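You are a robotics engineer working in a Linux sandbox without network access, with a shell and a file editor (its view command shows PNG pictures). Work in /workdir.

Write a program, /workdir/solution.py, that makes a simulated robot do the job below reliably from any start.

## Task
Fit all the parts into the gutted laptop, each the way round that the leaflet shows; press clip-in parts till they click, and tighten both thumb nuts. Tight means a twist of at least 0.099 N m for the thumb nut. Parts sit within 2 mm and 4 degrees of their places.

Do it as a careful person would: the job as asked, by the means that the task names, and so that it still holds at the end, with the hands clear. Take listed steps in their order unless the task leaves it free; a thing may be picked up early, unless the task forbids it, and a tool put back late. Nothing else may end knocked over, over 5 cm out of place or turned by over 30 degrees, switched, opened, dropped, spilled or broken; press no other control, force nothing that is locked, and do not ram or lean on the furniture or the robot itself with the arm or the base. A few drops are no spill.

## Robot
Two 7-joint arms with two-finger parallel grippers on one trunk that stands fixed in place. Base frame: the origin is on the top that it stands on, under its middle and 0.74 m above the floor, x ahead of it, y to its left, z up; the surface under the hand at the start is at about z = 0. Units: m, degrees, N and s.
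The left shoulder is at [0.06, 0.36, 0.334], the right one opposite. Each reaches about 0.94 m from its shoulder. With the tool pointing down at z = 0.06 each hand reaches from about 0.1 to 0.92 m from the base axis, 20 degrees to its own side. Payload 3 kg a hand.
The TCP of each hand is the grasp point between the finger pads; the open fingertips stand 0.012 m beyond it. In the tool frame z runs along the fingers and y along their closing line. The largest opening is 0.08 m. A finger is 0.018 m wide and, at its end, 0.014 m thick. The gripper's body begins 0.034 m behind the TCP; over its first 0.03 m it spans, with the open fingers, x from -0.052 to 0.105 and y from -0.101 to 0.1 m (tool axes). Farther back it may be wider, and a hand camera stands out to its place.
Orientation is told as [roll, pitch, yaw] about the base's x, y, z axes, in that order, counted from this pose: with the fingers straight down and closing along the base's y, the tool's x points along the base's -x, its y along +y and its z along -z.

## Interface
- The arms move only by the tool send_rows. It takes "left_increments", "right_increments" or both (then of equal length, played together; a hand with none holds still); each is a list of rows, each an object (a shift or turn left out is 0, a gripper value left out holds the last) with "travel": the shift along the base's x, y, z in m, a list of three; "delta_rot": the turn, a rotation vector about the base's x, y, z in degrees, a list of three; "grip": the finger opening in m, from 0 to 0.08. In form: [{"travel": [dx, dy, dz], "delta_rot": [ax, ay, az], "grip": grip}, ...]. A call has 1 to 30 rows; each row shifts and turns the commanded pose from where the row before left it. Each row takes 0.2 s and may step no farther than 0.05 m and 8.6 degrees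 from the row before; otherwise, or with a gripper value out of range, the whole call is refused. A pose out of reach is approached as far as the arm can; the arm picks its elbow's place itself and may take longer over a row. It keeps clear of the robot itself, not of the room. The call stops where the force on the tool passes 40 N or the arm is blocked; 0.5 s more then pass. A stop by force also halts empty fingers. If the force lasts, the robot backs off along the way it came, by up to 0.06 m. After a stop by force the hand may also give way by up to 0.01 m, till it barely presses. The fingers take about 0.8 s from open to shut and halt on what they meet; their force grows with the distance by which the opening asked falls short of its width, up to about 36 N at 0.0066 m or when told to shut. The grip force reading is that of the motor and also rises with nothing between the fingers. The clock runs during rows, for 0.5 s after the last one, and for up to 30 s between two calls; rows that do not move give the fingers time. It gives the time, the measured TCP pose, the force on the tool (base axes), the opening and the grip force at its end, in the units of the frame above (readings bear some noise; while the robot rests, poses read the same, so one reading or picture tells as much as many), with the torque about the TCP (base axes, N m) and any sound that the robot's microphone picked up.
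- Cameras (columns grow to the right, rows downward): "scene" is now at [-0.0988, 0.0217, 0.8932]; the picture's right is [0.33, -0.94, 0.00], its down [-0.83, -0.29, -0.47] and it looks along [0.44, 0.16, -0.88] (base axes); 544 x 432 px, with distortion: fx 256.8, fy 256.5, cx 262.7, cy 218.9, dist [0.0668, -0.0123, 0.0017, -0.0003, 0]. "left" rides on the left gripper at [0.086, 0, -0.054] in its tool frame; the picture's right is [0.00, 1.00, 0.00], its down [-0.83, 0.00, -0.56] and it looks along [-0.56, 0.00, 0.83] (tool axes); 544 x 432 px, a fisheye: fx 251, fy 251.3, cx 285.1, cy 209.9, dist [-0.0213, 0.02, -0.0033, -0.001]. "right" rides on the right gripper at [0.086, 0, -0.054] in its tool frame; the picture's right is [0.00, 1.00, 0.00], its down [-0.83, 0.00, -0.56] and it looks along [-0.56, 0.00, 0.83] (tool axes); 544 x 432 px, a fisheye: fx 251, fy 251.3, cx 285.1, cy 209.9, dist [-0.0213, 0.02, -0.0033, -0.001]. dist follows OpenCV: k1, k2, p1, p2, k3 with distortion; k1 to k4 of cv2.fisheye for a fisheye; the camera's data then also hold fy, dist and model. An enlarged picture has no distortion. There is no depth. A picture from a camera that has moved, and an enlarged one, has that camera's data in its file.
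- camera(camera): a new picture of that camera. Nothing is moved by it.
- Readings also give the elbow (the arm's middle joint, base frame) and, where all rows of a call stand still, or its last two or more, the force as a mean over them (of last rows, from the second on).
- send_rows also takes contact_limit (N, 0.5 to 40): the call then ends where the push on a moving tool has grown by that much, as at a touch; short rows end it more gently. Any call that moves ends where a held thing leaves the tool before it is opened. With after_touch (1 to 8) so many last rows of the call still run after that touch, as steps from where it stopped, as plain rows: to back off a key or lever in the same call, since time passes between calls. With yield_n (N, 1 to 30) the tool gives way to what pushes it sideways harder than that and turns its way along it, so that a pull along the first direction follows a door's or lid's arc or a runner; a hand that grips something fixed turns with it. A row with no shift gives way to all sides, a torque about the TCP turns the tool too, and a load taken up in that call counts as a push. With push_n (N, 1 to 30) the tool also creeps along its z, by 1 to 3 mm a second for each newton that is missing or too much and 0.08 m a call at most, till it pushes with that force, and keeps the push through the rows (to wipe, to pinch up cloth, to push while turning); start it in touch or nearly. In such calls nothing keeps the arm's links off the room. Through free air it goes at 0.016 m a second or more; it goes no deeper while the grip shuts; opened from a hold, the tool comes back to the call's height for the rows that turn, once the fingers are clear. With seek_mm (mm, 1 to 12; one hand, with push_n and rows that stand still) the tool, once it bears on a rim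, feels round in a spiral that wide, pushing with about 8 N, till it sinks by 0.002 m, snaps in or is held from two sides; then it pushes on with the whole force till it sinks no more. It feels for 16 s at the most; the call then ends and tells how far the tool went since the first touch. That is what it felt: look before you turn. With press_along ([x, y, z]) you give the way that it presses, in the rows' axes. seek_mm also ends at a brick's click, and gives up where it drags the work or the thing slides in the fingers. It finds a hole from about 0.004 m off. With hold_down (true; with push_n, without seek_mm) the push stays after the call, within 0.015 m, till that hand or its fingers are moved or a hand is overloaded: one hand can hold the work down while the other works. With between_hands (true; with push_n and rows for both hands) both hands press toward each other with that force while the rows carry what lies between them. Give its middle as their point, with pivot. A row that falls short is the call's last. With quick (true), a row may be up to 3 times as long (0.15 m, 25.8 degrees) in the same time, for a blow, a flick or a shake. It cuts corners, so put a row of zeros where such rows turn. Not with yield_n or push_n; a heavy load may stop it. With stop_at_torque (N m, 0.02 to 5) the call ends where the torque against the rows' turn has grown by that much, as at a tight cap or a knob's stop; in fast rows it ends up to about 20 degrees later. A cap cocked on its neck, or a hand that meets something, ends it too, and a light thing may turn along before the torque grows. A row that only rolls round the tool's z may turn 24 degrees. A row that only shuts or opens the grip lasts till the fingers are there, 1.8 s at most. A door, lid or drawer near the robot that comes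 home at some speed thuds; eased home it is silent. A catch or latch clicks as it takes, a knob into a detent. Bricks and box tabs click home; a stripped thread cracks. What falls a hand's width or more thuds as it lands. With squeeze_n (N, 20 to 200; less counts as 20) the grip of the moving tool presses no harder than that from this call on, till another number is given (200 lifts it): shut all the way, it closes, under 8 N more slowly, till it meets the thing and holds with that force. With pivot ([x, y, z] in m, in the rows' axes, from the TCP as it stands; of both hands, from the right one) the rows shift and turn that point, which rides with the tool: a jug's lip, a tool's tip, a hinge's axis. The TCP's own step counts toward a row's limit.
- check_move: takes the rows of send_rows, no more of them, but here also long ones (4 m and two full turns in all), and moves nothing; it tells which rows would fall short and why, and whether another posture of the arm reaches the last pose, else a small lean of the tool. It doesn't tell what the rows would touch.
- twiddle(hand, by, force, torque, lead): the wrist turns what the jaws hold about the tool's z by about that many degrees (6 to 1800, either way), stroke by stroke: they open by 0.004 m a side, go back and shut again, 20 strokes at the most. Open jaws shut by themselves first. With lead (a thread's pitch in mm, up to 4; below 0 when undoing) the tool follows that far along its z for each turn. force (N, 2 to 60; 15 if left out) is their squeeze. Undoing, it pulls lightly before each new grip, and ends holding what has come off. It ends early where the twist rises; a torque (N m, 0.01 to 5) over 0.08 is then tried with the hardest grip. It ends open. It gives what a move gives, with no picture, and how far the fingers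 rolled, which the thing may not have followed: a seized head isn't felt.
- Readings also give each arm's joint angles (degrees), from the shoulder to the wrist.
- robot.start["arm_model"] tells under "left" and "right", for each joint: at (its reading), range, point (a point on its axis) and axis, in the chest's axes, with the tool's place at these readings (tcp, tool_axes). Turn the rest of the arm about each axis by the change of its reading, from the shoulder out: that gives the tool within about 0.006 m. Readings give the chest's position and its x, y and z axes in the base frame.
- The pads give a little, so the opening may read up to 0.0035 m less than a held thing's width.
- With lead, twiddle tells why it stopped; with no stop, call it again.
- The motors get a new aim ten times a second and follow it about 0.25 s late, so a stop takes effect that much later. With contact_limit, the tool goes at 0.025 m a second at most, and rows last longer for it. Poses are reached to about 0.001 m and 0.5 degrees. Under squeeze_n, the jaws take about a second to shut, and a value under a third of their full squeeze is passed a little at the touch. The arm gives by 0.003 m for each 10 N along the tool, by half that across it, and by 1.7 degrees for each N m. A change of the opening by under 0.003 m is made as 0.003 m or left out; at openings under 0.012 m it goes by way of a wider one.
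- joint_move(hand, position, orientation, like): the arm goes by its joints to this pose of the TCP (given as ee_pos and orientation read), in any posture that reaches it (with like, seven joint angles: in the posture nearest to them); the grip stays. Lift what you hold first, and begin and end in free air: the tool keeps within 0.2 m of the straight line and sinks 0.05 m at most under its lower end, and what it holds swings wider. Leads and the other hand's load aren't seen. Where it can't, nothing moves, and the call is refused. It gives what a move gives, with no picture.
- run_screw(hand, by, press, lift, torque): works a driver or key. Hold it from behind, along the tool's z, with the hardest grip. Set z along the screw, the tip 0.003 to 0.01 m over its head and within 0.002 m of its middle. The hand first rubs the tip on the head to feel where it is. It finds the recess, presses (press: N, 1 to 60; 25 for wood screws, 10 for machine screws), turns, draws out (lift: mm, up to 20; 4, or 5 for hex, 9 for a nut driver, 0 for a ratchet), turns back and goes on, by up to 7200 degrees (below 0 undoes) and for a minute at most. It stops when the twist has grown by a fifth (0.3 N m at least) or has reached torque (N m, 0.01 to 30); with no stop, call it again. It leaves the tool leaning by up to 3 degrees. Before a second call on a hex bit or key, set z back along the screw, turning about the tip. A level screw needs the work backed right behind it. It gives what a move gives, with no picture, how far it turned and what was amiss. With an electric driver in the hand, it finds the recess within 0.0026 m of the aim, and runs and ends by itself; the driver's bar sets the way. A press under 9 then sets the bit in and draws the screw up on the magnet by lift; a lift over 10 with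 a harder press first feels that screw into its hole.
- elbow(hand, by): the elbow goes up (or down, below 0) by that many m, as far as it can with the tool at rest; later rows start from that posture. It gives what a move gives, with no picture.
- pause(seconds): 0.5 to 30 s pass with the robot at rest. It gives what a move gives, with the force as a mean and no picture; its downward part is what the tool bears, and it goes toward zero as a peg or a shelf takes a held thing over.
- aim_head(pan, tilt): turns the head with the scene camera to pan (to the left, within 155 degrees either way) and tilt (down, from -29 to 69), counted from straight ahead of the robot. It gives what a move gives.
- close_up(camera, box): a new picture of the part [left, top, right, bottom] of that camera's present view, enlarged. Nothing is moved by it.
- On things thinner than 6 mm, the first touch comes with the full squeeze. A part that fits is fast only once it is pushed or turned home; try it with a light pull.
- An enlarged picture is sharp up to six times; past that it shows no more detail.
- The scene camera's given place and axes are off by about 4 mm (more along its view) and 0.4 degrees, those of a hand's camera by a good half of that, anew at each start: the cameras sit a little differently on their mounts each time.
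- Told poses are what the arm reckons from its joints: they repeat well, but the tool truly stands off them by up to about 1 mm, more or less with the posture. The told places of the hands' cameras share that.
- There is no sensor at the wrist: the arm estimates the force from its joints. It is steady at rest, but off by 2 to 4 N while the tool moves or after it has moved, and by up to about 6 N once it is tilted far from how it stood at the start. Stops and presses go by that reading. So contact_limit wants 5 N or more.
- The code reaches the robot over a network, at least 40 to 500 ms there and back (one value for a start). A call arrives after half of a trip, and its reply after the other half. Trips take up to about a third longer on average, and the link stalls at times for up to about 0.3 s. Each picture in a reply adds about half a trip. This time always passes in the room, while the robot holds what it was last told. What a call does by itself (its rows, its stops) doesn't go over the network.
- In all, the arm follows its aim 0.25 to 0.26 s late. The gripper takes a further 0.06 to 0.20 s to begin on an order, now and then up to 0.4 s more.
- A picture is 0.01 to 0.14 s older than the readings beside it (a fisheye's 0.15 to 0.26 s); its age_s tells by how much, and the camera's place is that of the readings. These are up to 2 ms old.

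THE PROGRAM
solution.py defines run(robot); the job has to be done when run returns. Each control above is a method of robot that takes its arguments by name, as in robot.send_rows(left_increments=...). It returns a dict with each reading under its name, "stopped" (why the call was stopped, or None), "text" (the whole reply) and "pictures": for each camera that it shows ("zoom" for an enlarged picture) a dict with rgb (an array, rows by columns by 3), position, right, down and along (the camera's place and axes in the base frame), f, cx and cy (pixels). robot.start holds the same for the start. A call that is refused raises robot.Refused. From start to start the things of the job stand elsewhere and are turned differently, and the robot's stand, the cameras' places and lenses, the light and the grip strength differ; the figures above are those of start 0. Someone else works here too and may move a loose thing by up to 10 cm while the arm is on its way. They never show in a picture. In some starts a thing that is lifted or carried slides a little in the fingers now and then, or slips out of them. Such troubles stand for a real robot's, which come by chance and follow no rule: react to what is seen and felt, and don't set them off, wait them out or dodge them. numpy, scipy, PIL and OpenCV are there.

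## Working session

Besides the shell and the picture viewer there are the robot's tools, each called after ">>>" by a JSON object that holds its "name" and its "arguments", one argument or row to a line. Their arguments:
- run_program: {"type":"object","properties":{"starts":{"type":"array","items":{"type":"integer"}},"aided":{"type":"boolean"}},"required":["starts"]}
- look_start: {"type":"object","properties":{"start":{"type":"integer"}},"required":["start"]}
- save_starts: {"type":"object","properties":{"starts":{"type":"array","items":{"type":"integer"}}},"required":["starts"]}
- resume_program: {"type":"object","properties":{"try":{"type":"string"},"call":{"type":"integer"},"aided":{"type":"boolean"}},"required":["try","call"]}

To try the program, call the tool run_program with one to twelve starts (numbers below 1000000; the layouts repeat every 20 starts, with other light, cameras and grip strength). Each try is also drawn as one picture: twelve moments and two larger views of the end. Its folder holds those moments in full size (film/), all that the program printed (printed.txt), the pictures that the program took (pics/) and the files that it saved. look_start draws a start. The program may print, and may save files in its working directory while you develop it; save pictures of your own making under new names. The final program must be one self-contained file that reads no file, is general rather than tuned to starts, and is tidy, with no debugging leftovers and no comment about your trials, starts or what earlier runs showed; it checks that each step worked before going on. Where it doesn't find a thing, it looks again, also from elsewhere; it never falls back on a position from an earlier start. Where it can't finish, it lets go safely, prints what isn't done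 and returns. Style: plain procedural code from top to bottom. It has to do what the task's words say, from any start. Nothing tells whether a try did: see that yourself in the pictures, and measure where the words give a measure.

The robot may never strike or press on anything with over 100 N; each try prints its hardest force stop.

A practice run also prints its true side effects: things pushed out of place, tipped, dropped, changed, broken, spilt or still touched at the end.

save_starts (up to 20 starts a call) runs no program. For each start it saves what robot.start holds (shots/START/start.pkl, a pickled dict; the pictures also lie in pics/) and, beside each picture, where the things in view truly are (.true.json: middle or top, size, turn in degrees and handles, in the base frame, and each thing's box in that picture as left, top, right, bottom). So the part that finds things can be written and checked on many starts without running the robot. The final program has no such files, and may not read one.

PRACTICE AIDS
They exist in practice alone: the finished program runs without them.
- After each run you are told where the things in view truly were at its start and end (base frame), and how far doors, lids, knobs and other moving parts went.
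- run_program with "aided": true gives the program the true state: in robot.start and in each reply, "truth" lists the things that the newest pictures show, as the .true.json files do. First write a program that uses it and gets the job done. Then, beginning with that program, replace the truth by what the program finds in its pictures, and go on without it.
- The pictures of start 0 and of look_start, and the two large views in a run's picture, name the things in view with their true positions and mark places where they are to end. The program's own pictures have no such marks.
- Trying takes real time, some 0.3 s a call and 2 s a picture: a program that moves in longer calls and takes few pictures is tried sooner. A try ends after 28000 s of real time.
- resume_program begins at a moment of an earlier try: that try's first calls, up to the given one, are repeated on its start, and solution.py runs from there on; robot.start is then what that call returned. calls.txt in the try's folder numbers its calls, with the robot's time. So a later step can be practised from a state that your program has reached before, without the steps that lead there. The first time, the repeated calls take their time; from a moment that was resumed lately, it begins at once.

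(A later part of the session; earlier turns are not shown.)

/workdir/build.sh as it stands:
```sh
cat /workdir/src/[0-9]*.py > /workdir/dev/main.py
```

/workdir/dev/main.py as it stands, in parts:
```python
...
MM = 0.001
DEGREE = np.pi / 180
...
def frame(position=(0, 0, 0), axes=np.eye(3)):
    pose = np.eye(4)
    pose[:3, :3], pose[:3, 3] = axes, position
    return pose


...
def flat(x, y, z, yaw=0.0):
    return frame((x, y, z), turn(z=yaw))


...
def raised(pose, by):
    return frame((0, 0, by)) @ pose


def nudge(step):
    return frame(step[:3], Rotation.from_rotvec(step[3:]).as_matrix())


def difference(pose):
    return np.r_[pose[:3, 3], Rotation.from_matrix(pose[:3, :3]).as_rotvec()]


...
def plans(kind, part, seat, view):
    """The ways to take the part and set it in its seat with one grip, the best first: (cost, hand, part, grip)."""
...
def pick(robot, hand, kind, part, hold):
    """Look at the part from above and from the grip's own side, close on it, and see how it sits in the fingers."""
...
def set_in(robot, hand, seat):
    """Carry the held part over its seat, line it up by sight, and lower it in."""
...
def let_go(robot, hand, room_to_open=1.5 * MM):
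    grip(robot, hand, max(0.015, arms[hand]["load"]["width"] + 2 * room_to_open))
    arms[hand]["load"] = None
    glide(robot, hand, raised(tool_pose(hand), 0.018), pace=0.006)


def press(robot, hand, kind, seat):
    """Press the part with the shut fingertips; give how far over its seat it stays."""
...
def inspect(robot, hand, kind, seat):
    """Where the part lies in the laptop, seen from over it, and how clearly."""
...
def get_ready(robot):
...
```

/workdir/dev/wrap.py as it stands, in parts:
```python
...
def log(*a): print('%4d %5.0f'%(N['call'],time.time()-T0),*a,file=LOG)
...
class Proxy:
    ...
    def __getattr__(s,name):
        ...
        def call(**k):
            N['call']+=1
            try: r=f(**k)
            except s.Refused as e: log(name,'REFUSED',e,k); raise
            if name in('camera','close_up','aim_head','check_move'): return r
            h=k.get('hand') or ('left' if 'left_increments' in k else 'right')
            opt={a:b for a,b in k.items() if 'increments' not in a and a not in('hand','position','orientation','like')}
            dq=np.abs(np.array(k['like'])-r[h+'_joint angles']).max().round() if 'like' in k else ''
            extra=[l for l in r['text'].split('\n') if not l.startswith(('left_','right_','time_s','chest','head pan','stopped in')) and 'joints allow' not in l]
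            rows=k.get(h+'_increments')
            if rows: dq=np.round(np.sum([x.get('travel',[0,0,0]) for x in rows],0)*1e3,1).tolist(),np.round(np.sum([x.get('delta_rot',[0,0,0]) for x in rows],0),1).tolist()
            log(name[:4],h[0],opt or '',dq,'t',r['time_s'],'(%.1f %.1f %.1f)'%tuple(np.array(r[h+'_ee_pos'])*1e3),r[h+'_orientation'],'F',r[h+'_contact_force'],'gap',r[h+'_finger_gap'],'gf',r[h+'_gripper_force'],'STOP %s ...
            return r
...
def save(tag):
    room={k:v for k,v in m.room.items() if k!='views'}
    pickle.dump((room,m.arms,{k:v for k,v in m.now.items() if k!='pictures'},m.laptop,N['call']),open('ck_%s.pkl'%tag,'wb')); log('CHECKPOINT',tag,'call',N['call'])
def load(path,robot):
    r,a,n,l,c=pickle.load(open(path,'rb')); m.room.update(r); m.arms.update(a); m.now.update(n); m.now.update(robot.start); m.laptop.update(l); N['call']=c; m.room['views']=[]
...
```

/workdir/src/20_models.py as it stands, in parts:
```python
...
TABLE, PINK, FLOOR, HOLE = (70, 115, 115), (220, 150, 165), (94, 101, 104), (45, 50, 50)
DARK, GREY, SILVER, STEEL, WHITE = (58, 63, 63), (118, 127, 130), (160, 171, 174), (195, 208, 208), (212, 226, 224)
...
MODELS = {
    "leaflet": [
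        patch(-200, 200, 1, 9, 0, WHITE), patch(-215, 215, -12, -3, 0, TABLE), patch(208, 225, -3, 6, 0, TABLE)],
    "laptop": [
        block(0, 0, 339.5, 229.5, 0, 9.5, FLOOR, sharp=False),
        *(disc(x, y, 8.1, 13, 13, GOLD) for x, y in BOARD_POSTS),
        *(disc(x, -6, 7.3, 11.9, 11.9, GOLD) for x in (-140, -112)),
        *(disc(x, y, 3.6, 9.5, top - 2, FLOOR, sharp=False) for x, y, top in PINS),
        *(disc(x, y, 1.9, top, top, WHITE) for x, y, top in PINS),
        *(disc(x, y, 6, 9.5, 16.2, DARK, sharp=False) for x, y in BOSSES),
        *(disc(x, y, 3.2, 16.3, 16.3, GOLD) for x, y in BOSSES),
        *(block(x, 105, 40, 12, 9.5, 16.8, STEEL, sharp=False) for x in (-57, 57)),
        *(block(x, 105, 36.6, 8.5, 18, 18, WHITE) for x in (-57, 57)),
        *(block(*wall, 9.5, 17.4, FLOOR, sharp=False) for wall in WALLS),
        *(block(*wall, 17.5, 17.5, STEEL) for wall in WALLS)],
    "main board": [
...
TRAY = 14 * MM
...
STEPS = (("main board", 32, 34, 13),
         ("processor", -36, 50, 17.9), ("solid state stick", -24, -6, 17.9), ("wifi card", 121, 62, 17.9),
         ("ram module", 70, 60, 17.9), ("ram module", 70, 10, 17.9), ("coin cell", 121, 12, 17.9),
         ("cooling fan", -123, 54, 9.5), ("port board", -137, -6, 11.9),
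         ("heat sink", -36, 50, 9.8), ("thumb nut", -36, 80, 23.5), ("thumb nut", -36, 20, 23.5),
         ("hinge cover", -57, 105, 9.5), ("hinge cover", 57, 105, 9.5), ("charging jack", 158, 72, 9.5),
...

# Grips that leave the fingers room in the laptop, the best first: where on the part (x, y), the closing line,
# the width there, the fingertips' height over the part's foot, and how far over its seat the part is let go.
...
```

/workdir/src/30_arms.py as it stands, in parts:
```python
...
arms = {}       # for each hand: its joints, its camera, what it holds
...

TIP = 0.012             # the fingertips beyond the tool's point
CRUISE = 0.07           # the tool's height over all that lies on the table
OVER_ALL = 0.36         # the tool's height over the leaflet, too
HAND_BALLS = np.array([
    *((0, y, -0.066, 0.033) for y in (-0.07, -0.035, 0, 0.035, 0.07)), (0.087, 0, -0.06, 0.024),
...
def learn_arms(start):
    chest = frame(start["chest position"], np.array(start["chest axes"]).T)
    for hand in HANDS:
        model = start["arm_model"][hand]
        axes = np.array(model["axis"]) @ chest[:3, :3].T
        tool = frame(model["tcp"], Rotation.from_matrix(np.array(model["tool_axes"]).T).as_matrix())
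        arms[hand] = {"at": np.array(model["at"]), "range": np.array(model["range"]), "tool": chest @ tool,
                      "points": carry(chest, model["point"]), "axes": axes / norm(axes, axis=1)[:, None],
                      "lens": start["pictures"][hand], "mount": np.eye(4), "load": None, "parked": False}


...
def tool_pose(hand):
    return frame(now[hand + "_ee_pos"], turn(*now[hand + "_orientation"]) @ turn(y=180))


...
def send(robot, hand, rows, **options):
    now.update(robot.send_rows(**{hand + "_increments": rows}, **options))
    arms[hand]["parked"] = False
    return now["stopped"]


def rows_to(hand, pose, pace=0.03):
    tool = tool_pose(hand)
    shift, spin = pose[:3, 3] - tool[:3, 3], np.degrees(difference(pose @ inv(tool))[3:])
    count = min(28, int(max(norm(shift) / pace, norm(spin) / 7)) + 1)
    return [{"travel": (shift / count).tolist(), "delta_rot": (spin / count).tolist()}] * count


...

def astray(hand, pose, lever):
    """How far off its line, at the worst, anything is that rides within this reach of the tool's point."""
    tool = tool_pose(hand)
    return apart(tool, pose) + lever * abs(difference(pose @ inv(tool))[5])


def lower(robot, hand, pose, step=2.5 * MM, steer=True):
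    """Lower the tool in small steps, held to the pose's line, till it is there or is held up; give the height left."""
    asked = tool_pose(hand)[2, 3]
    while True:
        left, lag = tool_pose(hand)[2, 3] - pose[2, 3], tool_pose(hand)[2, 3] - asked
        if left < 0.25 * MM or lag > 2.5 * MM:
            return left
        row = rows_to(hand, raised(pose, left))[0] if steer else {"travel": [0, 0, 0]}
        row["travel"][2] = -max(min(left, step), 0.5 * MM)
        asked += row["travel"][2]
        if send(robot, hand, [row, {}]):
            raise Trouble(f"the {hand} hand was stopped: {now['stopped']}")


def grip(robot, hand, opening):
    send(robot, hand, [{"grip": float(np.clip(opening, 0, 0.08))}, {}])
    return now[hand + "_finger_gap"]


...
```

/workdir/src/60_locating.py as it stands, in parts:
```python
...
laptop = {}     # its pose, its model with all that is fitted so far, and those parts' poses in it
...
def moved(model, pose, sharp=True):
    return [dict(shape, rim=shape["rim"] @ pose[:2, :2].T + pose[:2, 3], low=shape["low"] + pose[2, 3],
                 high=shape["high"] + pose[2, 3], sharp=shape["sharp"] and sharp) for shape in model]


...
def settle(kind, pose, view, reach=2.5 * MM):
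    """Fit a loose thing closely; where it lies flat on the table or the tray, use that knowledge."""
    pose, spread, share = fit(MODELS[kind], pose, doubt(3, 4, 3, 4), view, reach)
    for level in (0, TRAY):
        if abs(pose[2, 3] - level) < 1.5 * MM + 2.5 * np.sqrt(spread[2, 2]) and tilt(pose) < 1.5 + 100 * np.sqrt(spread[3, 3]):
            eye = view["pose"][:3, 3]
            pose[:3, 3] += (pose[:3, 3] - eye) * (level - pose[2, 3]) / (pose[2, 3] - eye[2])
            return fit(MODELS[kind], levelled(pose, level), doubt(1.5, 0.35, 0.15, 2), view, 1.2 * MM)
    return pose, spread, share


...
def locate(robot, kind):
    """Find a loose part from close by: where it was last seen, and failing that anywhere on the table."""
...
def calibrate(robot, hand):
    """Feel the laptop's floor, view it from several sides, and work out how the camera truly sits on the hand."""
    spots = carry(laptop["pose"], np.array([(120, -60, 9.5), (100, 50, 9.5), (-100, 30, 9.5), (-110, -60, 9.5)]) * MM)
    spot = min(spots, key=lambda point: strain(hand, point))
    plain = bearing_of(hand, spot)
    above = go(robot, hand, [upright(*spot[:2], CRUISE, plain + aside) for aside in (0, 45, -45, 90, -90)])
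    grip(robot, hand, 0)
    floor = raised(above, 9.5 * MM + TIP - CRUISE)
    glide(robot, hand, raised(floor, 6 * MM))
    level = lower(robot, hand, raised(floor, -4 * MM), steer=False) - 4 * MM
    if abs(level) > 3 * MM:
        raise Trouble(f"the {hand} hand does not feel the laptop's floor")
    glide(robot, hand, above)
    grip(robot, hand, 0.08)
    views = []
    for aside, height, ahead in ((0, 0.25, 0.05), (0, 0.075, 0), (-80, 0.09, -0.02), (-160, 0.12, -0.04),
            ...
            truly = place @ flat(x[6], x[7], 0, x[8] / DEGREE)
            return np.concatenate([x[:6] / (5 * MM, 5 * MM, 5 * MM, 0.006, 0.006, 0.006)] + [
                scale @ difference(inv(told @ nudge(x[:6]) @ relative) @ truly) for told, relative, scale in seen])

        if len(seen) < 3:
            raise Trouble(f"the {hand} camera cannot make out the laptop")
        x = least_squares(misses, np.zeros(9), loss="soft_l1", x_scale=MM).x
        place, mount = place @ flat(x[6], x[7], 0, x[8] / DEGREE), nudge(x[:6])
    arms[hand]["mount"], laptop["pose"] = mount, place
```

>>> {"name": "resume_program", "arguments": {
  "try": "019_start0",
  "call": 98
}}

```text
start 0: the program crashed; ended at 358 s after 92 calls; force stops 0; side effects: none; picture: runs/021_start0/film.png
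truly, at the start (base frame, m): gutted laptop middle [0.338, 0.308, 0.009], turned -85.0 degrees; main board middle [0.189, 0.72, 0.018], turned 116.0 degrees; heat sink middle [0.376, 0.605, 0.009], turned -77.0 degrees; cooling fan middle [0.371, 0.789, 0.005], turned -166.0 degrees; port board middle [0.431, -0.2, 0.005], turned 54.0 degrees; laptop speaker middle [0.427, -0.115, 0.005], turned -104.0 degrees; laptop speaker middle [0.459, -0.012, 0.005], turned -17.0 degrees; processor middle [0.27, -0.03, 0.015], turned -93.0 degrees; ram module middle [0.267, 0.044, 0.016], turned -93.0 degrees; ram module middle [0.329, 0.041, 0.016], turned -93.0 degrees; solid state stick middle [0.327, -0.057, 0.016], turned -93.0 degrees; wifi card middle [0.267, -0.09, 0.016], turned -93.0 degrees; coin cell middle [0.319, -0.129, 0.016], turned -93.0 degrees; thumb nut middle [0.195, -0.165, 0.005], turned 28.0 degrees; charging jack middle [0.451, 0.104, 0.006], turned 8.0 degrees; hinge cover middle [0.127, 0.151, 0.005], turned -150.0 degrees
truly, at the end (base frame, m): gutted laptop middle [0.338, 0.308, 0.009], turned -85.0 degrees; main board middle [0.189, 0.72, 0.018], turned 116.0 degrees; heat sink middle [0.376, 0.605, 0.009], turned -77.0 degrees; cooling fan middle [0.371, 0.789, 0.005], turned -166.0 degrees; port board middle [0.431, -0.2, 0.005], turned 54.0 degrees; laptop speaker middle [0.427, -0.115, 0.005], turned -104.0 degrees; laptop speaker middle [0.459, -0.012, 0.005], turned -17.0 degrees; processor middle [0.27, -0.03, 0.015], turned -93.0 degrees; ram module middle [0.267, 0.044, 0.016], turned -93.0 degrees; ram module middle [0.329, 0.041, 0.016], turned -93.0 degrees; solid state stick middle [0.327, -0.057, 0.016], turned -93.0 degrees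; wifi card middle [0.267, -0.09, 0.016], turned -93.0 degrees; coin cell middle [0.319, -0.129, 0.016], turned -93.0 degrees; thumb nut middle [0.195, -0.165, 0.005], turned 28.0 degrees; charging jack middle [0.451, 0.104, 0.006], turned 8.0 degrees; hinge cover middle [0.127, 0.151, 0.005], turned -150.0 degrees
left floor 85 -70 tip z 10.7 [1.8, 1.6, 7.6]
left floor 85 35 tip z 10.9 [-1.6, 0.9, 8.9]
left floor -15 35 tip z 10.9 [-3.2, 0.0, 9.9]
left floor -44 -70 tip z 10.7 [0.0, -0.3, 11.0]
left post 32 34 tip z 13.8 [-2.7, 3.0, 15.4]
left ridge 41 -48 tip z 14.9 [0.0, 1.9, 13.0]
left wall 60 -114 tip z 18.7 [-0.2, -0.6, 21.5]
left hingeblock 57 105 tip z 18.9 [-1.4, 1.7, 7.8]
left table 60 -145 tip z 0.7 [0.4, -1.0, 17.4]
left table 200 30 tip z 1.1 [-0.4, 2.3, 5.7]
right floor 85 -70 tip z 10.7 [-3.0, -5.8, 8.2]
right floor 85 35 tip z 10.5 [-3.9, -6.3, 10.0]
Traceback (most recent call last):
  File "solution.py", line 9, in run
    above=m.go(robot,hand,[m.upright(*p[:2],m.CRUISE,m.bearing_of(hand,p)+a) for a in(0,45,-45)])
  File "/workdir/dev/main.py", line 499, in go
    return travel(robot, hand, poses)
  File "/workdir/dev/main.py", line 484, in travel
    raise Trouble(f"the {hand} hand has no clear way to its aim")
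main.Trouble: the right hand has no clear way to its aim
```

```bash
cd /workdir; python - <<'E'
p='src/20_models.py'; s=open(p).read()
s=s.replace("0, 9.5, FLOOR","0, 10, FLOOR").replace("3.6, 9.5, top","3.6, 10, top").replace("6, 9.5, 16.2","6, 10, 16.2").replace("12, 9.5, 16.8","12, 10, 16.8").replace("9.5, 17.4, FLOOR","10, 17.6, FLOOR").replace("17.5, 17.5, STEEL","17.7, 17.7, STEEL")
a=s.index('STEPS = '); b=s.index('# Grips that')
s=s[:a]+s[a:b].replace("9.5)","10)").replace("9.8)","10)")+s[b:]
open(p,'w').write(s)
p='src/30_arms.py'; s=open(p).read()
s=s.replace("TIP = 0.012             #","TIP = 0.0127            #")
s=s.replace('"load": None, "parked": False}','"level": 0.0,\n                      "load": None, "parked": False}')
open(p,'w').write(s)
p='src/60_locating.py'; s=open(p).read()
s=s.replace("[(120, -60, 9.5), (100, 50, 9.5), (-100, 30, 9.5), (-110, -60, 9.5)]) * MM)","[(85, -70, 0), (85, 35, 0), (-15, 35, 0), (-44, -70, 0)]) * MM)")
s=s.replace("9.5 * MM + TIP - CRUISE","10 * MM + TIP - CRUISE")
s=s.replace('''arms[hand]["mount"], laptop["pose"] = mount, place''','''arms[hand]["mount"], arms[hand]["level"], laptop["pose"] = mount, level, place''')
s=s.replace("for level in (0, TRAY):","for level in arms[view[\"hand\"]][\"level\"] + np.array([0, TRAY]):")
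open(p,'w').write(s)
E
cat > solution.py <<'E'
import sys; sys.path.insert(0,'/workdir/dev')
from wrap import *
def run(robot):
    robot=Proxy(robot)
    m.get_ready(robot); save('ready')
    for n,(kind,x,y,z) in enumerate(m.STEPS[:1]):
        seat=m.flat(x*m.MM,y*m.MM,z*m.MM)
        part,view=m.locate(robot,kind)
        _,hand,part,hold=m.plans(kind,part,m.laptop['pose']@seat,view)[0]
        m.pick(robot,hand,kind,part,hold); save('picked%d'%n)
        m.set_in(robot,hand,seat); save('in%d'%n)
        m.let_go(robot,hand)
        m.press(robot,hand,kind,seat)
        pose,share=m.inspect(robot,hand,kind,seat)
        m.laptop['model']+=m.moved(m.MODELS[kind],pose); m.laptop['fitted'].append((kind,pose)); save('done%d'%n)
E
sh build.sh
```

```text
(no output)
```

>>> {"name": "run_program", "arguments": {
  "starts": [0]
}}

```text
start 0: the program crashed; ended at 176 s after 85 calls; force stops 1, the hardest at 40 N; side effects: none; picture: runs/022_start0/film.png
truly, at the start (base frame, m): gutted laptop middle [0.338, 0.308, 0.009], turned -85.0 degrees; main board middle [0.189, 0.72, 0.018], turned 116.0 degrees; heat sink middle [0.376, 0.605, 0.009], turned -77.0 degrees; cooling fan middle [0.371, 0.789, 0.005], turned -166.0 degrees; port board middle [0.431, -0.2, 0.005], turned 54.0 degrees; laptop speaker middle [0.427, -0.115, 0.005], turned -104.0 degrees; laptop speaker middle [0.459, -0.012, 0.005], turned -17.0 degrees; processor middle [0.27, -0.03, 0.015], turned -93.0 degrees; ram module middle [0.267, 0.044, 0.016], turned -93.0 degrees; ram module middle [0.329, 0.041, 0.016], turned -93.0 degrees; solid state stick middle [0.327, -0.057, 0.016], turned -93.0 degrees; wifi card middle [0.267, -0.09, 0.016], turned -93.0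 degrees; coin cell middle [0.319, -0.129, 0.016], turned -93.0 degrees; thumb nut middle [0.195, -0.165, 0.005], turned 28.0 degrees; charging jack middle [0.451, 0.104, 0.006], turned 8.0 degrees; hinge cover middle [0.127, 0.151, 0.005], turned -150.0 degrees
truly, at the end (base frame, m): gutted laptop middle [0.338, 0.308, 0.009], turned -85.0 degrees; main board middle [0.189, 0.72, 0.018], turned 116.0 degrees; heat sink middle [0.376, 0.605, 0.009], turned -77.0 degrees; cooling fan middle [0.371, 0.789, 0.005], turned -166.0 degrees; port board middle [0.431, -0.2, 0.005], turned 54.0 degrees; laptop speaker middle [0.427, -0.115, 0.005], turned -104.0 degrees; laptop speaker middle [0.459, -0.012, 0.005], turned -17.0 degrees; processor middle [0.27, -0.03, 0.015], turned -93.0 degrees; ram module middle [0.267, 0.044, 0.016], turned -93.0 degrees; ram module middle [0.329, 0.041, 0.016], turned -93.0 degrees; solid state stick middle [0.327, -0.057, 0.016], turned -93.0 degrees; wifi card middle [0.267, -0.09, 0.016], turned -93.0 degrees; coin cell middle [0.319, -0.129, 0.016], turned -93.0 degrees; charging jack middle [0.451, 0.104, 0.006], turned 8.0 degrees; hinge cover middle [0.127, 0.151, 0.005], turned -150.0 degrees; hinge cover middle [0.505, 0.058, 0.005], turned -15.0 degrees
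Traceback (most recent call last):
  File "solution.py", line 5, in run
    m.get_ready(robot); save('ready')
    ~~~~~~~~~~~^^^^^^^
  File "/workdir/dev/main.py", line 1132, in get_ready
    calibrate(robot, hand)
    ~~~~~~~~~^^^^^^^^^^^^^
  File "/workdir/dev/wrap.py", line 45, in g
    try: r=f(*a,**k)
           ~^^^^^^^^
  File "/workdir/dev/main.py", line 927, in calibrate
    level = lower(robot, hand, raised(floor, -4 * MM), steer=False) - 4 * MM
            ~~~~~^^^^^^^^^^^^^^^^^^^^^^^^^^^^^^^^^^^^^^^^^^^^^^^^^^
  File "/workdir/dev/main.py", line 454, in lower
    raise Trouble(f"the {hand} hand was stopped: {now['stopped']}")
main.Trouble: the left hand was stopped: stopped in row 2 (left hand): the force on the tool passed its limit at 40 N (the readings are from after the stop); the commanded pose is now the measured one
```

```bash
cd /workdir; d=$(ls -d runs/* | tail -1); grep -n "<calib" $d/log.txt; sed -n '/CHECKPOINT ready/,$p' $d/log.txt | cut -c1-250
```

```text
69:  74    82 <calibrate 23.3s ('right', '(-5.15 0.92 0.47 | 0.16 -0.16 0.01)', '(338.51 308.72 -0.20 | 0.00 0.00 -85.45)')
81:  85    87 <calibrate TROUBLE the left hand was stopped: stopped in row 2 (left hand): the force on the tool passed its limit at 40 N (the readings are from after the stop); the commanded pose is now the measured one
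```

```bash
cd /workdir; d=$(ls -d runs/* | tail -1); sed -n '44,52p;72,90p' $d/log.txt | cut -c1-250
```

```text
  50    66 send r  ([0.0, 0.0, 0.0], [0, 0, 0]) t 114.8 (274.6 217.0 69.9) [0.2, -0.1, 69.7] F [-0.6, -0.5, -1.1] gap 0.0 gf 27.7  
  51    66 send r  ([-0.1, 0.7, -41.2], [-0.2, -0.2, -0.1]) t 116.2 (274.3 218.3 29.0) [-0.3, -0.1, 69.7] F [-1.3, 2.3, 0.1] gap 0.0 gf 28.1  
  52    66 send r  ([0.0, 0.0, -2.5], [0, 0, 0]) t 117.3 (274.2 218.5 26.9) [-0.3, -0.1, 69.7] F [-1.4, 0.3, 0.1] gap 0.0 gf 27.6  
  53    67 send r  ([0.0, 0.0, -2.5], [0, 0, 0]) t 118.5 (274.1 218.3 24.5) [-0.3, -0.1, 69.7] F [-2.1, -1.2, -0.4] gap 0.0 gf 28.2  
  54    67 send r  ([0.0, 0.0, -2.5], [0, 0, 0]) t 119.7 (274.3 218.1 22.5) [-0.2, -0.1, 69.7] F [-2.7, -3.1, 3.6] gap 0.0 gf 28.3  
  55    68 send r  ([0.0, 0.0, -2.5], [0, 0, 0]) t 120.9 (274.3 218.1 22.5) [-0.2, -0.1, 69.7] F [-3.6, -5.5, 9.1] gap 0.0 gf 28.0  
  56    68 send r  ([0.2, -0.4, 47.5], [-0.0, 0.2, -0.1]) t 122.2 (274.4 217.8 66.2) [0.0, 0.4, 69.7] F [-1.3, -0.7, -1.1] gap 0.0 gf 28.3  
  57    68 send r  ([0.1, -0.1, 3.8], [0.4, -0.1, -0.1]) t 123.4 (274.4 217.8 70.4) [0.2, -0.1, 69.7] F [-0.3, -0.4, -1.4] gap 0.0 gf 27.6  
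  58    69 send r  ([0.0, 0.0, 0.0], [0, 0, 0]) t 125.2 (274.8 217.9 70.4) [-0.2, -0.2, 69.6] F [-1.9, -0.8, -0.9] gap 0.0796 gf 0.1  
  77    83 join r  1.0 t 162.3 (409.5 -613.5 329.4) [-0.2, 0.0, -45.1] F [-1.2, -2.4, 0.4] gap 0.0796 gf 0.0  
  78    84 join r  1.0 t 164.4 (172.2 -670.1 400.5) [0.1, -0.1, -70.2] F [-0.5, 0.0, -1.2] gap 0.0796 gf 0.0  
  79    85 join l  1.0 t 166.7 (415.6 514.7 234.8) [0.3, 0.0, 23.8] F [-0.1, 2.1, -0.5] gap 0.08 gf 0.1  
  80    85 join l  1.0 t 168.9 (379.9 227.0 69.8) [-0.2, 0.1, -22.7] F [0.8, 1.7, -1.2] gap 0.08 gf 0.2  
  81    86 send l  ([0.0, 0.0, 0.0], [0, 0, 0]) t 170.7 (380.0 227.0 69.6) [-0.2, 0.1, -22.6] F [0.6, 1.9, -1.6] gap 0.0 gf 27.9  
  82    86 send l  ([0.1, -0.2, -40.9], [0.1, -0.2, -0.0]) t 172.0 (380.2 226.6 28.8) [0.4, -0.2, -22.6] F [0.3, -0.5, -0.5] gap 0.0 gf 27.8  
  83    86 send l  ([0.0, 0.0, -2.5], [0, 0, 0]) t 173.2 (380.1 226.6 26.8) [0.4, -0.1, -22.6] F [0.4, -0.4, 0.2] gap 0.0 gf 28.4  
  84    86 send l  ([0.0, 0.0, -2.5], [0, 0, 0]) t 174.3 (379.8 226.7 24.4) [0.4, -0.2, -22.6] F [-0.1, -0.7, 0.0] gap 0.0 gf 27.7  
  85    87 send l  ([0.0, 0.0, -2.5], [0, 0, 0]) t 175.5 (379.9 226.7 23.0) [0.4, -0.1, -22.6] F [-0.4, 0.2, -2.2] gap 0.0 gf 0.1 STOP stopped in row 2 (left hand): the force on the tool passed its limit at 40 N (the readings are from after the stop)
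  85    87 <calibrate TROUBLE the left hand was stopped: stopped in row 2 (left hand): the force on the tool passed its limit at 40 N (the readings are from after the stop); the commanded pose is now the measured one
```

```bash
cd /workdir; python - <<'E'
p='src/30_arms.py'; s=open(p).read()
old=s[s.index('def lower('):s.index('def grip(')]
new='''def lower(robot, hand, pose, step=2.5 * MM, steer=True):
    """Lower the tool in small steps, held to the pose's line, till it is there or is held up; give the height left."""
    asked = tool_pose(hand)[2, 3]
    while True:
        left, lag = tool_pose(hand)[2, 3] - pose[2, 3], tool_pose(hand)[2, 3] - asked
        if left < 0.25 * MM or lag > 2.5 * MM:
            return left
        down = max(min(left, step), 0.5 * MM)
        asked -= down
        if send(robot, hand, rows_to(hand, raised(raised(pose, left) if steer else tool_pose(hand), -down), MM) + [{}]):
            return tool_pose(hand)[2, 3] - pose[2, 3]


'''
s=s.replace(old,new); open(p,'w').write(s)
E
sh build.sh
```

```text
(no output)
```

>>> {"name": "run_program", "arguments": {
  "starts": [0]
}}

```text
start 0: the program ran to its end; ended at 315 s after 169 calls; force stops 0; side effects: none; picture: runs/023_start0/film.png
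truly, at the start (base frame, m): gutted laptop middle [0.338, 0.308, 0.009], turned -85.0 degrees; main board middle [0.189, 0.72, 0.018], turned 116.0 degrees; heat sink middle [0.376, 0.605, 0.009], turned -77.0 degrees; cooling fan middle [0.371, 0.789, 0.005], turned -166.0 degrees; port board middle [0.431, -0.2, 0.005], turned 54.0 degrees; laptop speaker middle [0.427, -0.115, 0.005], turned -104.0 degrees; laptop speaker middle [0.459, -0.012, 0.005], turned -17.0 degrees; processor middle [0.27, -0.03, 0.015], turned -93.0 degrees; ram module middle [0.267, 0.044, 0.016], turned -93.0 degrees; ram module middle [0.329, 0.041, 0.016], turned -93.0 degrees; solid state stick middle [0.327, -0.057, 0.016], turned -93.0 degrees; wifi card middle [0.267, -0.09, 0.016], turned -93.0 degrees; coin cell middle [0.319, -0.129, 0.016], turned -93.0 degrees; thumb nut middle [0.195, -0.165, 0.005], turned 28.0 degrees; charging jack middle [0.451, 0.104, 0.006], turned 8.0 degrees; hinge cover middle [0.127, 0.151, 0.005], turned -150.0 degrees
truly, at the end (base frame, m): gutted laptop middle [0.338, 0.308, 0.009], turned -85.0 degrees; main board middle [0.374, 0.279, 0.022], turned -85.0 degrees; heat sink middle [0.376, 0.605, 0.009], turned -77.0 degrees; cooling fan middle [0.371, 0.789, 0.005], turned -166.0 degrees; port board middle [0.431, -0.2, 0.005], turned 54.0 degrees; laptop speaker middle [0.427, -0.115, 0.005], turned -104.0 degrees; laptop speaker middle [0.459, -0.012, 0.005], turned -17.0 degrees; processor middle [0.27, -0.03, 0.015], turned -93.0 degrees; ram module middle [0.267, 0.044, 0.016], turned -93.0 degrees; ram module middle [0.329, 0.041, 0.016], turned -93.0 degrees; solid state stick middle [0.327, -0.057, 0.016], turned -93.0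 degrees; wifi card middle [0.267, -0.09, 0.016], turned -93.0 degrees; coin cell middle [0.319, -0.129, 0.016], turned -93.0 degrees; thumb nut middle [0.195, -0.165, 0.005], turned 28.0 degrees; charging jack middle [0.451, 0.104, 0.006], turned 8.0 degrees; hinge cover middle [0.127, 0.151, 0.005], turned -150.0 degrees
```

```bash
cd /workdir; d=$(ls -d runs/* | tail -1); grep -n "<calib" $d/log.txt; sed -n '/CHECKPOINT ready/,$p' $d/log.txt | cut -c1-250
```

```text
69:  74    75 <calibrate 20.5s ('right', '(-5.49 1.19 0.31 | 0.18 -0.05 -0.04)', '(338.30 308.80 0.10 | 0.00 0.00 -85.35)')
103: 107    96 <calibrate 21.3s ('left', '(1.77 -0.14 -4.29 | -0.13 -0.07 -0.08)', '(337.44 308.67 0.10 | 0.00 0.00 -85.58)')
 107    96 CHECKPOINT ready call 107
 108    97 join l  1.0 t 227.8 (201.9 760.0 199.7) [-0.1, 0.0, 70.3] F [2.2, 0.1, -1.5] gap 0.0796 gf 0.0  
 109    98 picture 27 left [0.188 0.722 0.006] 0.16
 109    98    fit settle v 27 (187.49 720.46 9.92 | -0.23 -0.25 115.64) d (0.00 0.00 0.04 | 0.01 -0.00 0.00) ±(0.15 0.10 0.37 | 0.55 0.33 0.09) share 0.79
 109    98 <locate 2.4s ('main board', '(187.49 720.46 9.92 | -0.23 -0.25 115.64)')
 109    98 <plans 0.0s [(np.float64(1.8), 'left', 116, '(-19.00 0.00 20.30 | 180.00 0.00 180.00)'), (np.float64(1.8), 'left', 116, '(-19.00 -0.00 20.30 | 180.00 0.00 -0.00)')]
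 110    99 join l  5.0 t 230.7 (170.2 757.6 80.5) [-0.4, -0.1, 115.8] F [1.3, 0.5, 0.0] gap 0.0796 gf 0.1  
 111    99 send l  ([0.0, 0.0, 0.0], [0, 0, 0]) t 232.2 (170.1 757.7 80.2) [-0.3, -0.1, 115.7] F [1.2, 0.5, 0.1] gap 0.0576 gf 0.1  
 112   100 picture 28 left [0.191 0.706 0.016] 0.14607668173876456
 112   100    fit settle v 28 (187.65 720.12 10.49 | -0.25 -0.08 115.66) d (-0.38 -0.00 0.57 | -0.02 0.17 0.03) ±(0.09 0.07 0.14 | 0.27 0.13 0.06) share 0.86
 113   100 send l  ([25.7, -54.8, -19.4], [-0.0, 0.0, -0.0]) t 234.3 (195.5 702.1 60.9) [-0.3, -0.2, 115.7] F [1.1, 1.1, -0.9] gap 0.0576 gf 0.1  
 114   101 send l  ([0.3, 0.8, -7.0], [-0.1, -0.0, -0.0]) t 236.8 (195.2 702.8 53.5) [-0.3, -0.1, 115.7] F [-0.6, 1.0, -0.7] gap 0.0576 gf 0.1  
 115   101 send l  ([0.6, 0.1, -6.7], [-0.0, 0.0, -0.0]) t 239.2 (196.5 702.8 46.1) [-0.3, -0.1, 115.7] F [0.0, 0.4, -0.7] gap 0.0576 gf 0.2  
 116   102 picture 29 left [0.192 0.706 0.016] 0.14607668173876456
 116   102    fit pick v 29 (187.84 720.34 10.70 | -0.18 -0.08 115.69) d (0.12 -0.26 0.21 | 0.07 0.00 0.03) ±(0.10 0.06 0.12 | 0.18 0.10 0.06) share 0.83
 117   102 send l  ([0.0, 0.0, 0.0], [0, 0, 0]) t 241.0 (196.5 702.8 46.2) [-0.3, -0.1, 115.7] F [-0.1, 0.6, -0.8] gap 0.0376 gf 0.0  
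 118   103 send l  ([-0.5, 0.4, -4.0], [-0.1, 0.1, -0.0]) t 242.9 (196.0 703.9 42.3) [-0.3, -0.1, 115.7] F [0.6, 0.8, -0.6] gap 0.0376 gf 0.1  
 119   103 send l  ([0.0, -0.7, -4.0], [-0.1, 0.1, -0.0]) t 244.9 (195.6 703.3 38.6) [0.3, 0.1, 115.7] F [2.0, 0.7, -0.7] gap 0.0376 gf 0.1  
 120   103 send l  ([0.4, -0.1, -4.0], [0.4, -0.4, -0.0]) t 246.9 (195.9 703.3 34.8) [-0.3, -0.1, 115.7] F [1.2, -0.4, 0.2] gap 0.0376 gf 0.1  
 121   104 send l  ([0.1, -0.1, -3.8], [-0.1, 0.1, -0.0]) t 248.6 (196.2 703.2 30.7) [-0.3, -0.1, 115.7] F [1.6, 0.1, 0.4] gap 0.0376 gf 0.1  
 122   104 send l  ([0.0, 0.0, 0.0], [0, 0, 0]) t 250.0 (196.2 703.1 30.8) [-0.3, -0.2, 115.7] F [1.7, 0.0, 0.7] gap 0.0292 gf 36.0  
 123   105 picture 30 left [0.192 0.706 0.017] 0.14607668173876456
 123   105    fit pick v 30 (187.29 720.03 10.74 | -0.08 -0.17 115.71) d (-0.04 0.63 0.03 | 0.10 -0.10 0.01) ±(0.11 0.10 0.13 | 0.16 0.13 0.09) share 0.80
 124   106 send l  ([0.0, 0.0, 12.0], [0.0, 0.0, -0.0]) t 252.2 (196.0 702.9 42.3) [-0.3, -0.1, 115.7] F [-0.3, -0.2, -3.9] gap 0.0292 gf 35.8  
 125   106 send l  ([0.0, 0.0, 27.7], [0.0, 0.0, -0.0]) t 253.5 (196.5 703.2 70.0) [-0.3, -0.1, 115.7] F [1.4, 0.1, -2.4] gap 0.0292 gf 36.6  
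 125   106 <pick 7.7s (-0.06 0.72 -0.18 | -0.22 0.03 -0.01)
 125   106 CHECKPOINT picked0 call 125
 126   108 join l  8.0 t 257.3 (371.5 298.3 69.6) [0.0, 0.0, -85.3] F [1.6, 2.3, -2.2] gap 0.0292 gf 36.1  
 127   108 picture 31 left [0.375 0.294 0.055] 0.14607668173876456
 127   108    fit check_load v 31 (373.67 279.48 49.42 | 0.12 -0.49 -85.02) d (-0.12 -0.18 -0.05 | -0.10 -0.51 0.28) ±(0.11 0.11 0.09 | 0.24 0.16 0.13) share 0.32
 127   108    fit check_load v 31 (372.45 280.18 49.68 | 0.05 0.16 -85.23) d (-0.91 -1.33 0.22 | -0.18 0.14 0.06) ±(0.11 0.09 0.18 | 0.19 0.17 0.09) share 0.82
 128   109 picture 32 left [0.371 0.311 0.013] 0.12
 128   109    fit check_laptop v 32 (337.38 308.63 0.28 | 0.02 -0.00 -85.64) d (0.03 -0.06 0.18 | 0.02 -0.00 -0.06) ±(0.26 0.21 0.21 | 0.11 0.11 0.13) share 0.93
 129   110 send l  ([1.4, -0.8, -6.4], [-0.2, 0.0, -0.4]) t 259.3 (373.3 297.5 63.6) [0.0, 0.0, -85.7] F [0.7, 0.7, -2.2] gap 0.0292 gf 36.0  
 130   110 send l  ([-0.4, -0.0, -4.0], [-0.2, 0.0, -0.0]) t 261.3 (372.9 297.4 59.8) [-0.1, -0.4, -86.2] F [0.4, 0.2, -1.4] gap 0.0292 gf 36.2  
 131   111 send l  ([-0.0, 0.1, -4.0], [0.2, -0.1, 0.5]) t 263.2 (373.0 297.8 55.6) [-0.1, -0.4, -85.7] F [1.4, 1.6, -1.3] gap 0.0292 gf 35.8  
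 132   111 send l  ([-0.1, -0.3, -0.5], [0.2, -0.1, -0.0]) t 264.4 (373.0 297.7 55.3) [-0.1, 0.1, -85.7] F [0.8, 1.8, -1.4] gap 0.0292 gf 35.9  
 133   112 picture 33 left [0.375 0.294 0.041] 0.14607668173876456
 133   112    fit check_load v 33 (373.77 279.76 35.30 | 0.04 0.01 -85.64) d (-0.16 -0.01 -0.06 | 0.09 -0.26 -0.01) ±(0.09 0.07 0.08 | 0.16 0.11 0.08) share 0.80
 133   112    fit check_load v 33 (373.74 279.87 35.11 | 0.10 0.18 -85.65) d (-0.27 -0.03 -0.25 | 0.16 -0.09 -0.01) ±(0.11 0.08 0.17 | 0.18 0.16 0.08) share 0.83
 134   112 picture 34 left [0.372 0.311 0.013] 0.12
 134   112    fit check_laptop v 34 (337.51 308.75 0.21 | 0.04 -0.03 -85.58) d (-0.11 0.13 -0.07 | 0.02 -0.03 0.06) ±(0.21 0.20 0.20 | 0.09 0.11 0.11) share 0.99
 135   113 send l  ([0.1, -0.3, -4.0], [-0.0, -0.0, 0.1]) t 267.2 (373.0 296.9 50.9) [-0.1, 0.1, -85.7] F [1.7, 0.9, -1.7] gap 0.0292 gf 36.0  
 136   114 send l  ([0.1, 0.5, -4.0], [-0.0, -0.0, 0.1]) t 269.2 (372.9 297.1 47.0) [-0.1, 0.1, -85.7] F [3.3, 0.8, -2.1] gap 0.0292 gf 36.0  
 137   114 send l  ([0.2, 0.3, -2.8], [-0.0, -0.0, 0.1]) t 270.7 (372.8 297.3 44.7) [-0.1, 0.1, -85.2] F [2.2, 0.5, -1.7] gap 0.0292 gf 36.0  
 138   115 send l  ([0.3, 0.1, -0.5], [-0.0, -0.0, -0.4]) t 271.9 (372.8 297.3 44.4) [-0.1, 0.1, -85.7] F [1.9, 0.5, -2.4] gap 0.0292 gf 35.9  
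 139   115 picture 35 left [0.375 0.294 0.03 ] 0.14607668173876456
 139   115    fit check_load v 35 (373.50 279.40 24.31 | 0.09 -0.16 -85.61) d (-0.04 -0.06 -0.09 | 0.06 -0.16 0.04) ±(0.09 0.08 0.09 | 0.17 0.12 0.08) share 0.78
 139   115    fit check_load v 35 (373.45 279.43 23.72 | 0.01 0.29 -85.65) d (-0.08 -0.12 -0.68 | -0.02 0.29 -0.01) ±(0.12 0.08 0.18 | 0.19 0.18 0.09) share 0.81
 140   116 picture 36 left [0.372 0.311 0.013] 0.12
 140   116    fit check_laptop v 36 (337.31 308.78 0.06 | 0.02 -0.05 -85.60) d (-0.04 -0.20 -0.15 | -0.02 -0.02 -0.02) ±(0.20 0.19 0.23 | 0.09 0.12 0.10) share 0.98
 141   117 send l  ([0.2, 0.1, -1.5], [0.1, 0.1, 0.0]) t 274.1 (373.0 297.4 42.5) [-0.1, 0.1, -85.7] F [1.8, 0.3, -2.1] gap 0.0292 gf 36.0  
 142   117 send l  ([-0.0, -0.0, -1.5], [0.1, 0.1, 0.0]) t 275.4 (372.8 297.5 41.0) [-0.1, 0.1, -85.7] F [1.7, 0.6, -1.7] gap 0.0292 gf 36.0  
 143   118 send l  ([0.2, -0.1, -1.5], [0.1, 0.1, 0.0]) t 276.8 (373.3 297.5 38.9) [-0.1, 0.1, -85.7] F [2.1, 0.8, -1.7] gap 0.0292 gf 36.6  
 144   118 send l  ([-0.3, -0.1, -1.5], [0.1, 0.1, 0.0]) t 278.1 (373.1 297.6 37.7) [-0.1, 0.1, -85.6] F [1.9, -0.2, -1.7] gap 0.0292 gf 36.3  
 145   119 send l  ([-0.1, -0.2, -0.5], [0.1, 0.1, -0.1]) t 279.3 (373.1 297.4 37.0) [-0.6, 0.7, -85.6] F [1.6, -0.2, -1.6] gap 0.0292 gf 36.3  
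 146   120 send l  ([0.0, 0.0, -1.5], [-0.0, -0.0, -0.0]) t 280.6 (373.2 297.1 35.4) [-0.5, 0.5, -85.6] F [1.3, 0.5, -1.2] gap 0.0292 gf 36.5  
 147   120 send l  ([0.0, 0.0, -1.5], [0.0, -0.0, -0.0]) t 281.9 (373.3 297.2 34.5) [-0.4, 0.3, -85.6] F [0.9, -0.3, 0.3] gap 0.0292 gf 35.9  
 148   121 send l  ([0.0, 0.0, -1.3], [0.0, 0.0, 0.0]) t 283.3 (373.0 296.9 33.7) [-0.5, 0.6, -85.6] F [-2.4, 1.4, 5.0] gap 0.0292 gf 36.2  
 149   122 send l  ([0.0, 0.0, -0.5], [-0.0, 0.0, -0.0]) t 284.5 (373.1 297.0 33.7) [-0.5, 0.6, -85.6] F [-3.2, 1.3, 3.7] gap 0.0292 gf 35.8  
 150   122 send l  ([0.0, 0.0, -0.5], [-0.0, 0.0, -0.0]) t 285.6 (373.2 297.0 33.6) [-0.5, 0.6, -85.6] F [-1.0, 1.6, 4.6] gap 0.0292 gf 36.0  
 151   123 send l  ([0.0, 0.0, -0.5], [-0.0, 0.0, -0.0]) t 286.8 (373.3 297.0 33.6) [-0.4, 0.6, -85.6] F [-2.2, 0.8, 7.0] gap 0.0292 gf 35.9  
 152   124 send l  ([0.0, 0.0, -0.5], [-0.0, -0.0, 0.0]) t 288.0 (373.3 297.0 33.5) [-0.4, 0.6, -85.6] F [-1.1, 1.5, 4.6] gap 0.0292 gf 36.8  
 152   124 <set_in 18.1s 0.00026983540741430667
 152   124 CHECKPOINT in0 call 152
 153   125 send l  ([0.0, 0.0, 0.0], [0, 0, 0]) t 289.5 (373.2 297.0 33.4) [-0.5, 0.6, -85.7] F [-1.3, 0.4, -2.1] gap 0.0324 gf 0.1  
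 154   125 send l  ([0.0, 0.0, 18.0], [0.0, -0.0, -0.0]) t 291.3 (373.1 297.2 49.2) [-0.5, 0.6, -85.7] F [1.2, 0.0, -2.1] gap 0.0324 gf 0.0  
 155   126 send l  ([-0.8, 1.1, 5.2], [0.0, -0.0, -0.0]) t 292.4 (372.1 298.0 53.7) [-0.5, 0.6, -85.7] F [-0.5, 0.5, -3.0] gap 0.0324 gf 0.0  
 156   126 send l  ([0.0, 0.0, 0.0], [0, 0, 0]) t 294.0 (372.1 298.0 53.7) [-0.5, 0.6, -85.7] F [-0.5, 0.4, -3.1] gap 0.0 gf 26.1  
 157   127 send l  ([0.2, 0.3, -6.0], [0.0, -0.0, -0.0]) t 296.3 (372.5 298.3 47.8) [-0.5, 0.6, -85.7] F [0.7, 0.9, -0.7] gap 0.0 gf 25.9  
 158   127 send l  ([-0.2, 0.0, -5.4], [0.0, -0.0, -0.0]) t 298.4 (372.4 298.4 42.3) [-0.5, 0.6, -85.7] F [0.2, 1.3, -0.9] gap 0.0 gf 26.0  
 159   127 send l  ([0.0, 0.0, -2.5], [0.0, -0.0, -0.0]) t 300.0 (372.1 298.6 39.9) [-0.5, 0.6, -85.7] F [0.7, 0.6, -0.2] gap 0.0 gf 26.2  
 160   128 send l  ([0.0, 0.0, -2.5], [0.0, -0.0, -0.0]) t 301.6 (372.3 298.5 37.2) [-0.5, 0.6, -85.7] F [0.2, 0.6, -0.5] gap 0.0 gf 26.1  
 161   128 send l  ([0.0, 0.0, -2.5], [0.0, -0.0, -0.0]) t 303.1 (372.4 298.6 36.9) [-0.3, 0.6, -85.7] F [-1.6, 0.9, 6.1] gap 0.0 gf 26.1  
 162   130 send l  ([0.0, 0.0, -2.5], [-0.0, -0.0, -0.0]) t 304.7 (372.4 298.6 36.8) [-0.3, 0.5, -85.7] F [-3.4, 1.6, 12.5] gap 0.0 gf 26.3  
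 163   131 send l {'push_n': 30} ([0.0, 0.0, 0.0], [0, 0, 0]) t 307.9 (372.4 298.6 36.7) [-0.2, 0.3, -85.7] F [-7.2, 2.5, 28.3] gap 0.0 gf 25.6  
 164   132 send l  ([-0.1, -0.3, 29.7], [0.3, 0.3, 0.0]) t 309.4 (371.5 298.4 56.7) [-0.6, 0.7, -85.6] F [-0.3, 0.1, -2.1] gap 0.0 gf 25.9  
 165   132 send l  ([0.8, -0.1, 9.7], [-0.1, -0.1, -0.1]) t 310.6 (372.8 298.1 66.4) [-0.6, 0.7, -85.6] F [1.4, 0.1, -1.8] gap 0.0 gf 26.0  
 165   132 <press 6.9s 0.00031468419927029034
 166   133 join l  13.0 t 312.1 (378.7 220.8 99.8) [0.2, 0.3, -85.6] F [0.9, 1.8, 0.3] gap 0.0 gf 25.9  
 167   133 send l  ([0.0, 0.0, 0.0], [0, 0, 0]) t 313.9 (378.5 220.7 99.8) [0.2, 0.2, -85.6] F [0.9, 1.7, 0.3] gap 0.0596 gf 0.0  
 168   134 picture 37 left [0.373 0.288 0.013] 0.12
 168   134    fit check_laptop v 37 (337.57 308.85 -0.20 | 0.00 0.02 -85.60) d (-0.05 0.27 -0.26 | -0.02 0.07 -0.01) ±(0.17 0.17 0.21 | 0.10 0.10 0.07) share 0.97
 169   135 picture 38 left [0.375 0.294 0.019] 0.14607668173876456
 169   135    fit inspect v 38 (373.65 279.72 13.23 | -0.16 0.07 -85.48) d (-0.19 -0.26 0.44 | -0.16 0.05 0.12) ±(0.11 0.07 0.16 | 0.29 0.16 0.06) share 0.85
 169   135 <inspect 2.4s ('(-0.19 -0.26 0.44 | -0.16 0.05 0.12)', np.float64(0.8496310196256394))
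 169   135 CHECKPOINT done0 call 169
```

```bash
cd /workdir; python - <<'E'
p='src/30_arms.py'; s=open(p).read()
old=s[s.index('def astray('):s.index('def grip(')]
new='''def lower(robot, hand, pose, step=2.5 * MM, steer=True):
    """Lower the tool in small steps, held to the pose's line, till it is there or is held up; give the height left."""
    asked = tool_pose(hand)[2, 3]
    while True:
        tool = tool_pose(hand)
        left, lag = tool[2, 3] - pose[2, 3], tool[2, 3] - asked
        if left < 0.25 * MM or lag > 2.5 * MM:
            return left
        down = max(min(left, step), 0.5 * MM)
        asked -= down
        miss = steer * np.r_[pose[:2, 3] - tool[:2, 3], 0, difference(pose @ inv(tool))[3:]]
        miss *= 0.8 * (np.abs(miss) > SLACK)
        aim = frame(tool[:3, 3] + miss[:3] - (0, 0, down), nudge(miss)[:3, :3] @ tool[:3, :3])
        if send(robot, hand, rows_to(hand, aim, MM) + [{}]):
            return tool_pose(hand)[2, 3] - pose[2, 3]


'''
s=s.replace(old,new)
s=s.replace("HAND_BALLS = np","SLACK = np.array([0.15 * MM] * 3 + [0.35 * DEGREE] * 2 + [0.25 * DEGREE])       # less than this, the joints stick\nHAND_BALLS = np")
open(p,'w').write(s)
p='dev/wrap.py'; s=open(p).read()
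s=s.replace("            return r\n        return call","            if 'push_n' in k or 'click' in r['text']: open('texts.txt','a').write('%d %s\\n%s\\n'%(N['call'],list(r),r['text']))\n            return r\n        return call")
s+='''
def steps(robot,a,b):
    for n,(kind,x,y,z) in list(enumerate(m.STEPS))[a:b]:
        seat=m.flat(x*m.MM,y*m.MM,z*m.MM)
        part,view=m.locate(robot,kind)
        _,hand,part,hold=m.plans(kind,part,m.laptop['pose']@seat,view)[0]
        m.pick(robot,hand,kind,part,hold); save('picked%d'%n)
        m.set_in(robot,hand,seat); save('in%d'%n)
        m.let_go(robot,hand)
        if kind in m.PRESS: m.press(robot,hand,kind,seat)
        pose,share=m.inspect(robot,hand,kind,seat)
        m.laptop['model']+=m.moved(m.MODELS[kind],pose); m.laptop['fitted'].append((kind,pose)); save('done%d'%n)
'''
open(p,'w').write(s)
E
cat > solution.py <<'E'
import sys; sys.path.insert(0,'/workdir/dev')
from wrap import *
def run(robot):
    robot=Proxy(robot); load('/workdir/runs/023_start0/ck_done0.pkl',robot)
    steps(robot,1,3)
E
sh build.sh
cat > lg.sh <<'E'
d=${D:-$(ls -d /workdir/runs/* | tail -1)}; sed -n "$1" $d/log.txt | sed 's/np.float64//g; s/-0\.0\b/0/g; s/\b0\.0\b/0/g; s/(\[0, 0, 0\], \[0, 0, 0\])//; s/, \[0, 0, 0\])/)/; s/ t [0-9.]* / /; s/  */ /g' | cut -c1-${W:-230}
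E
```

```text
(no output)
```

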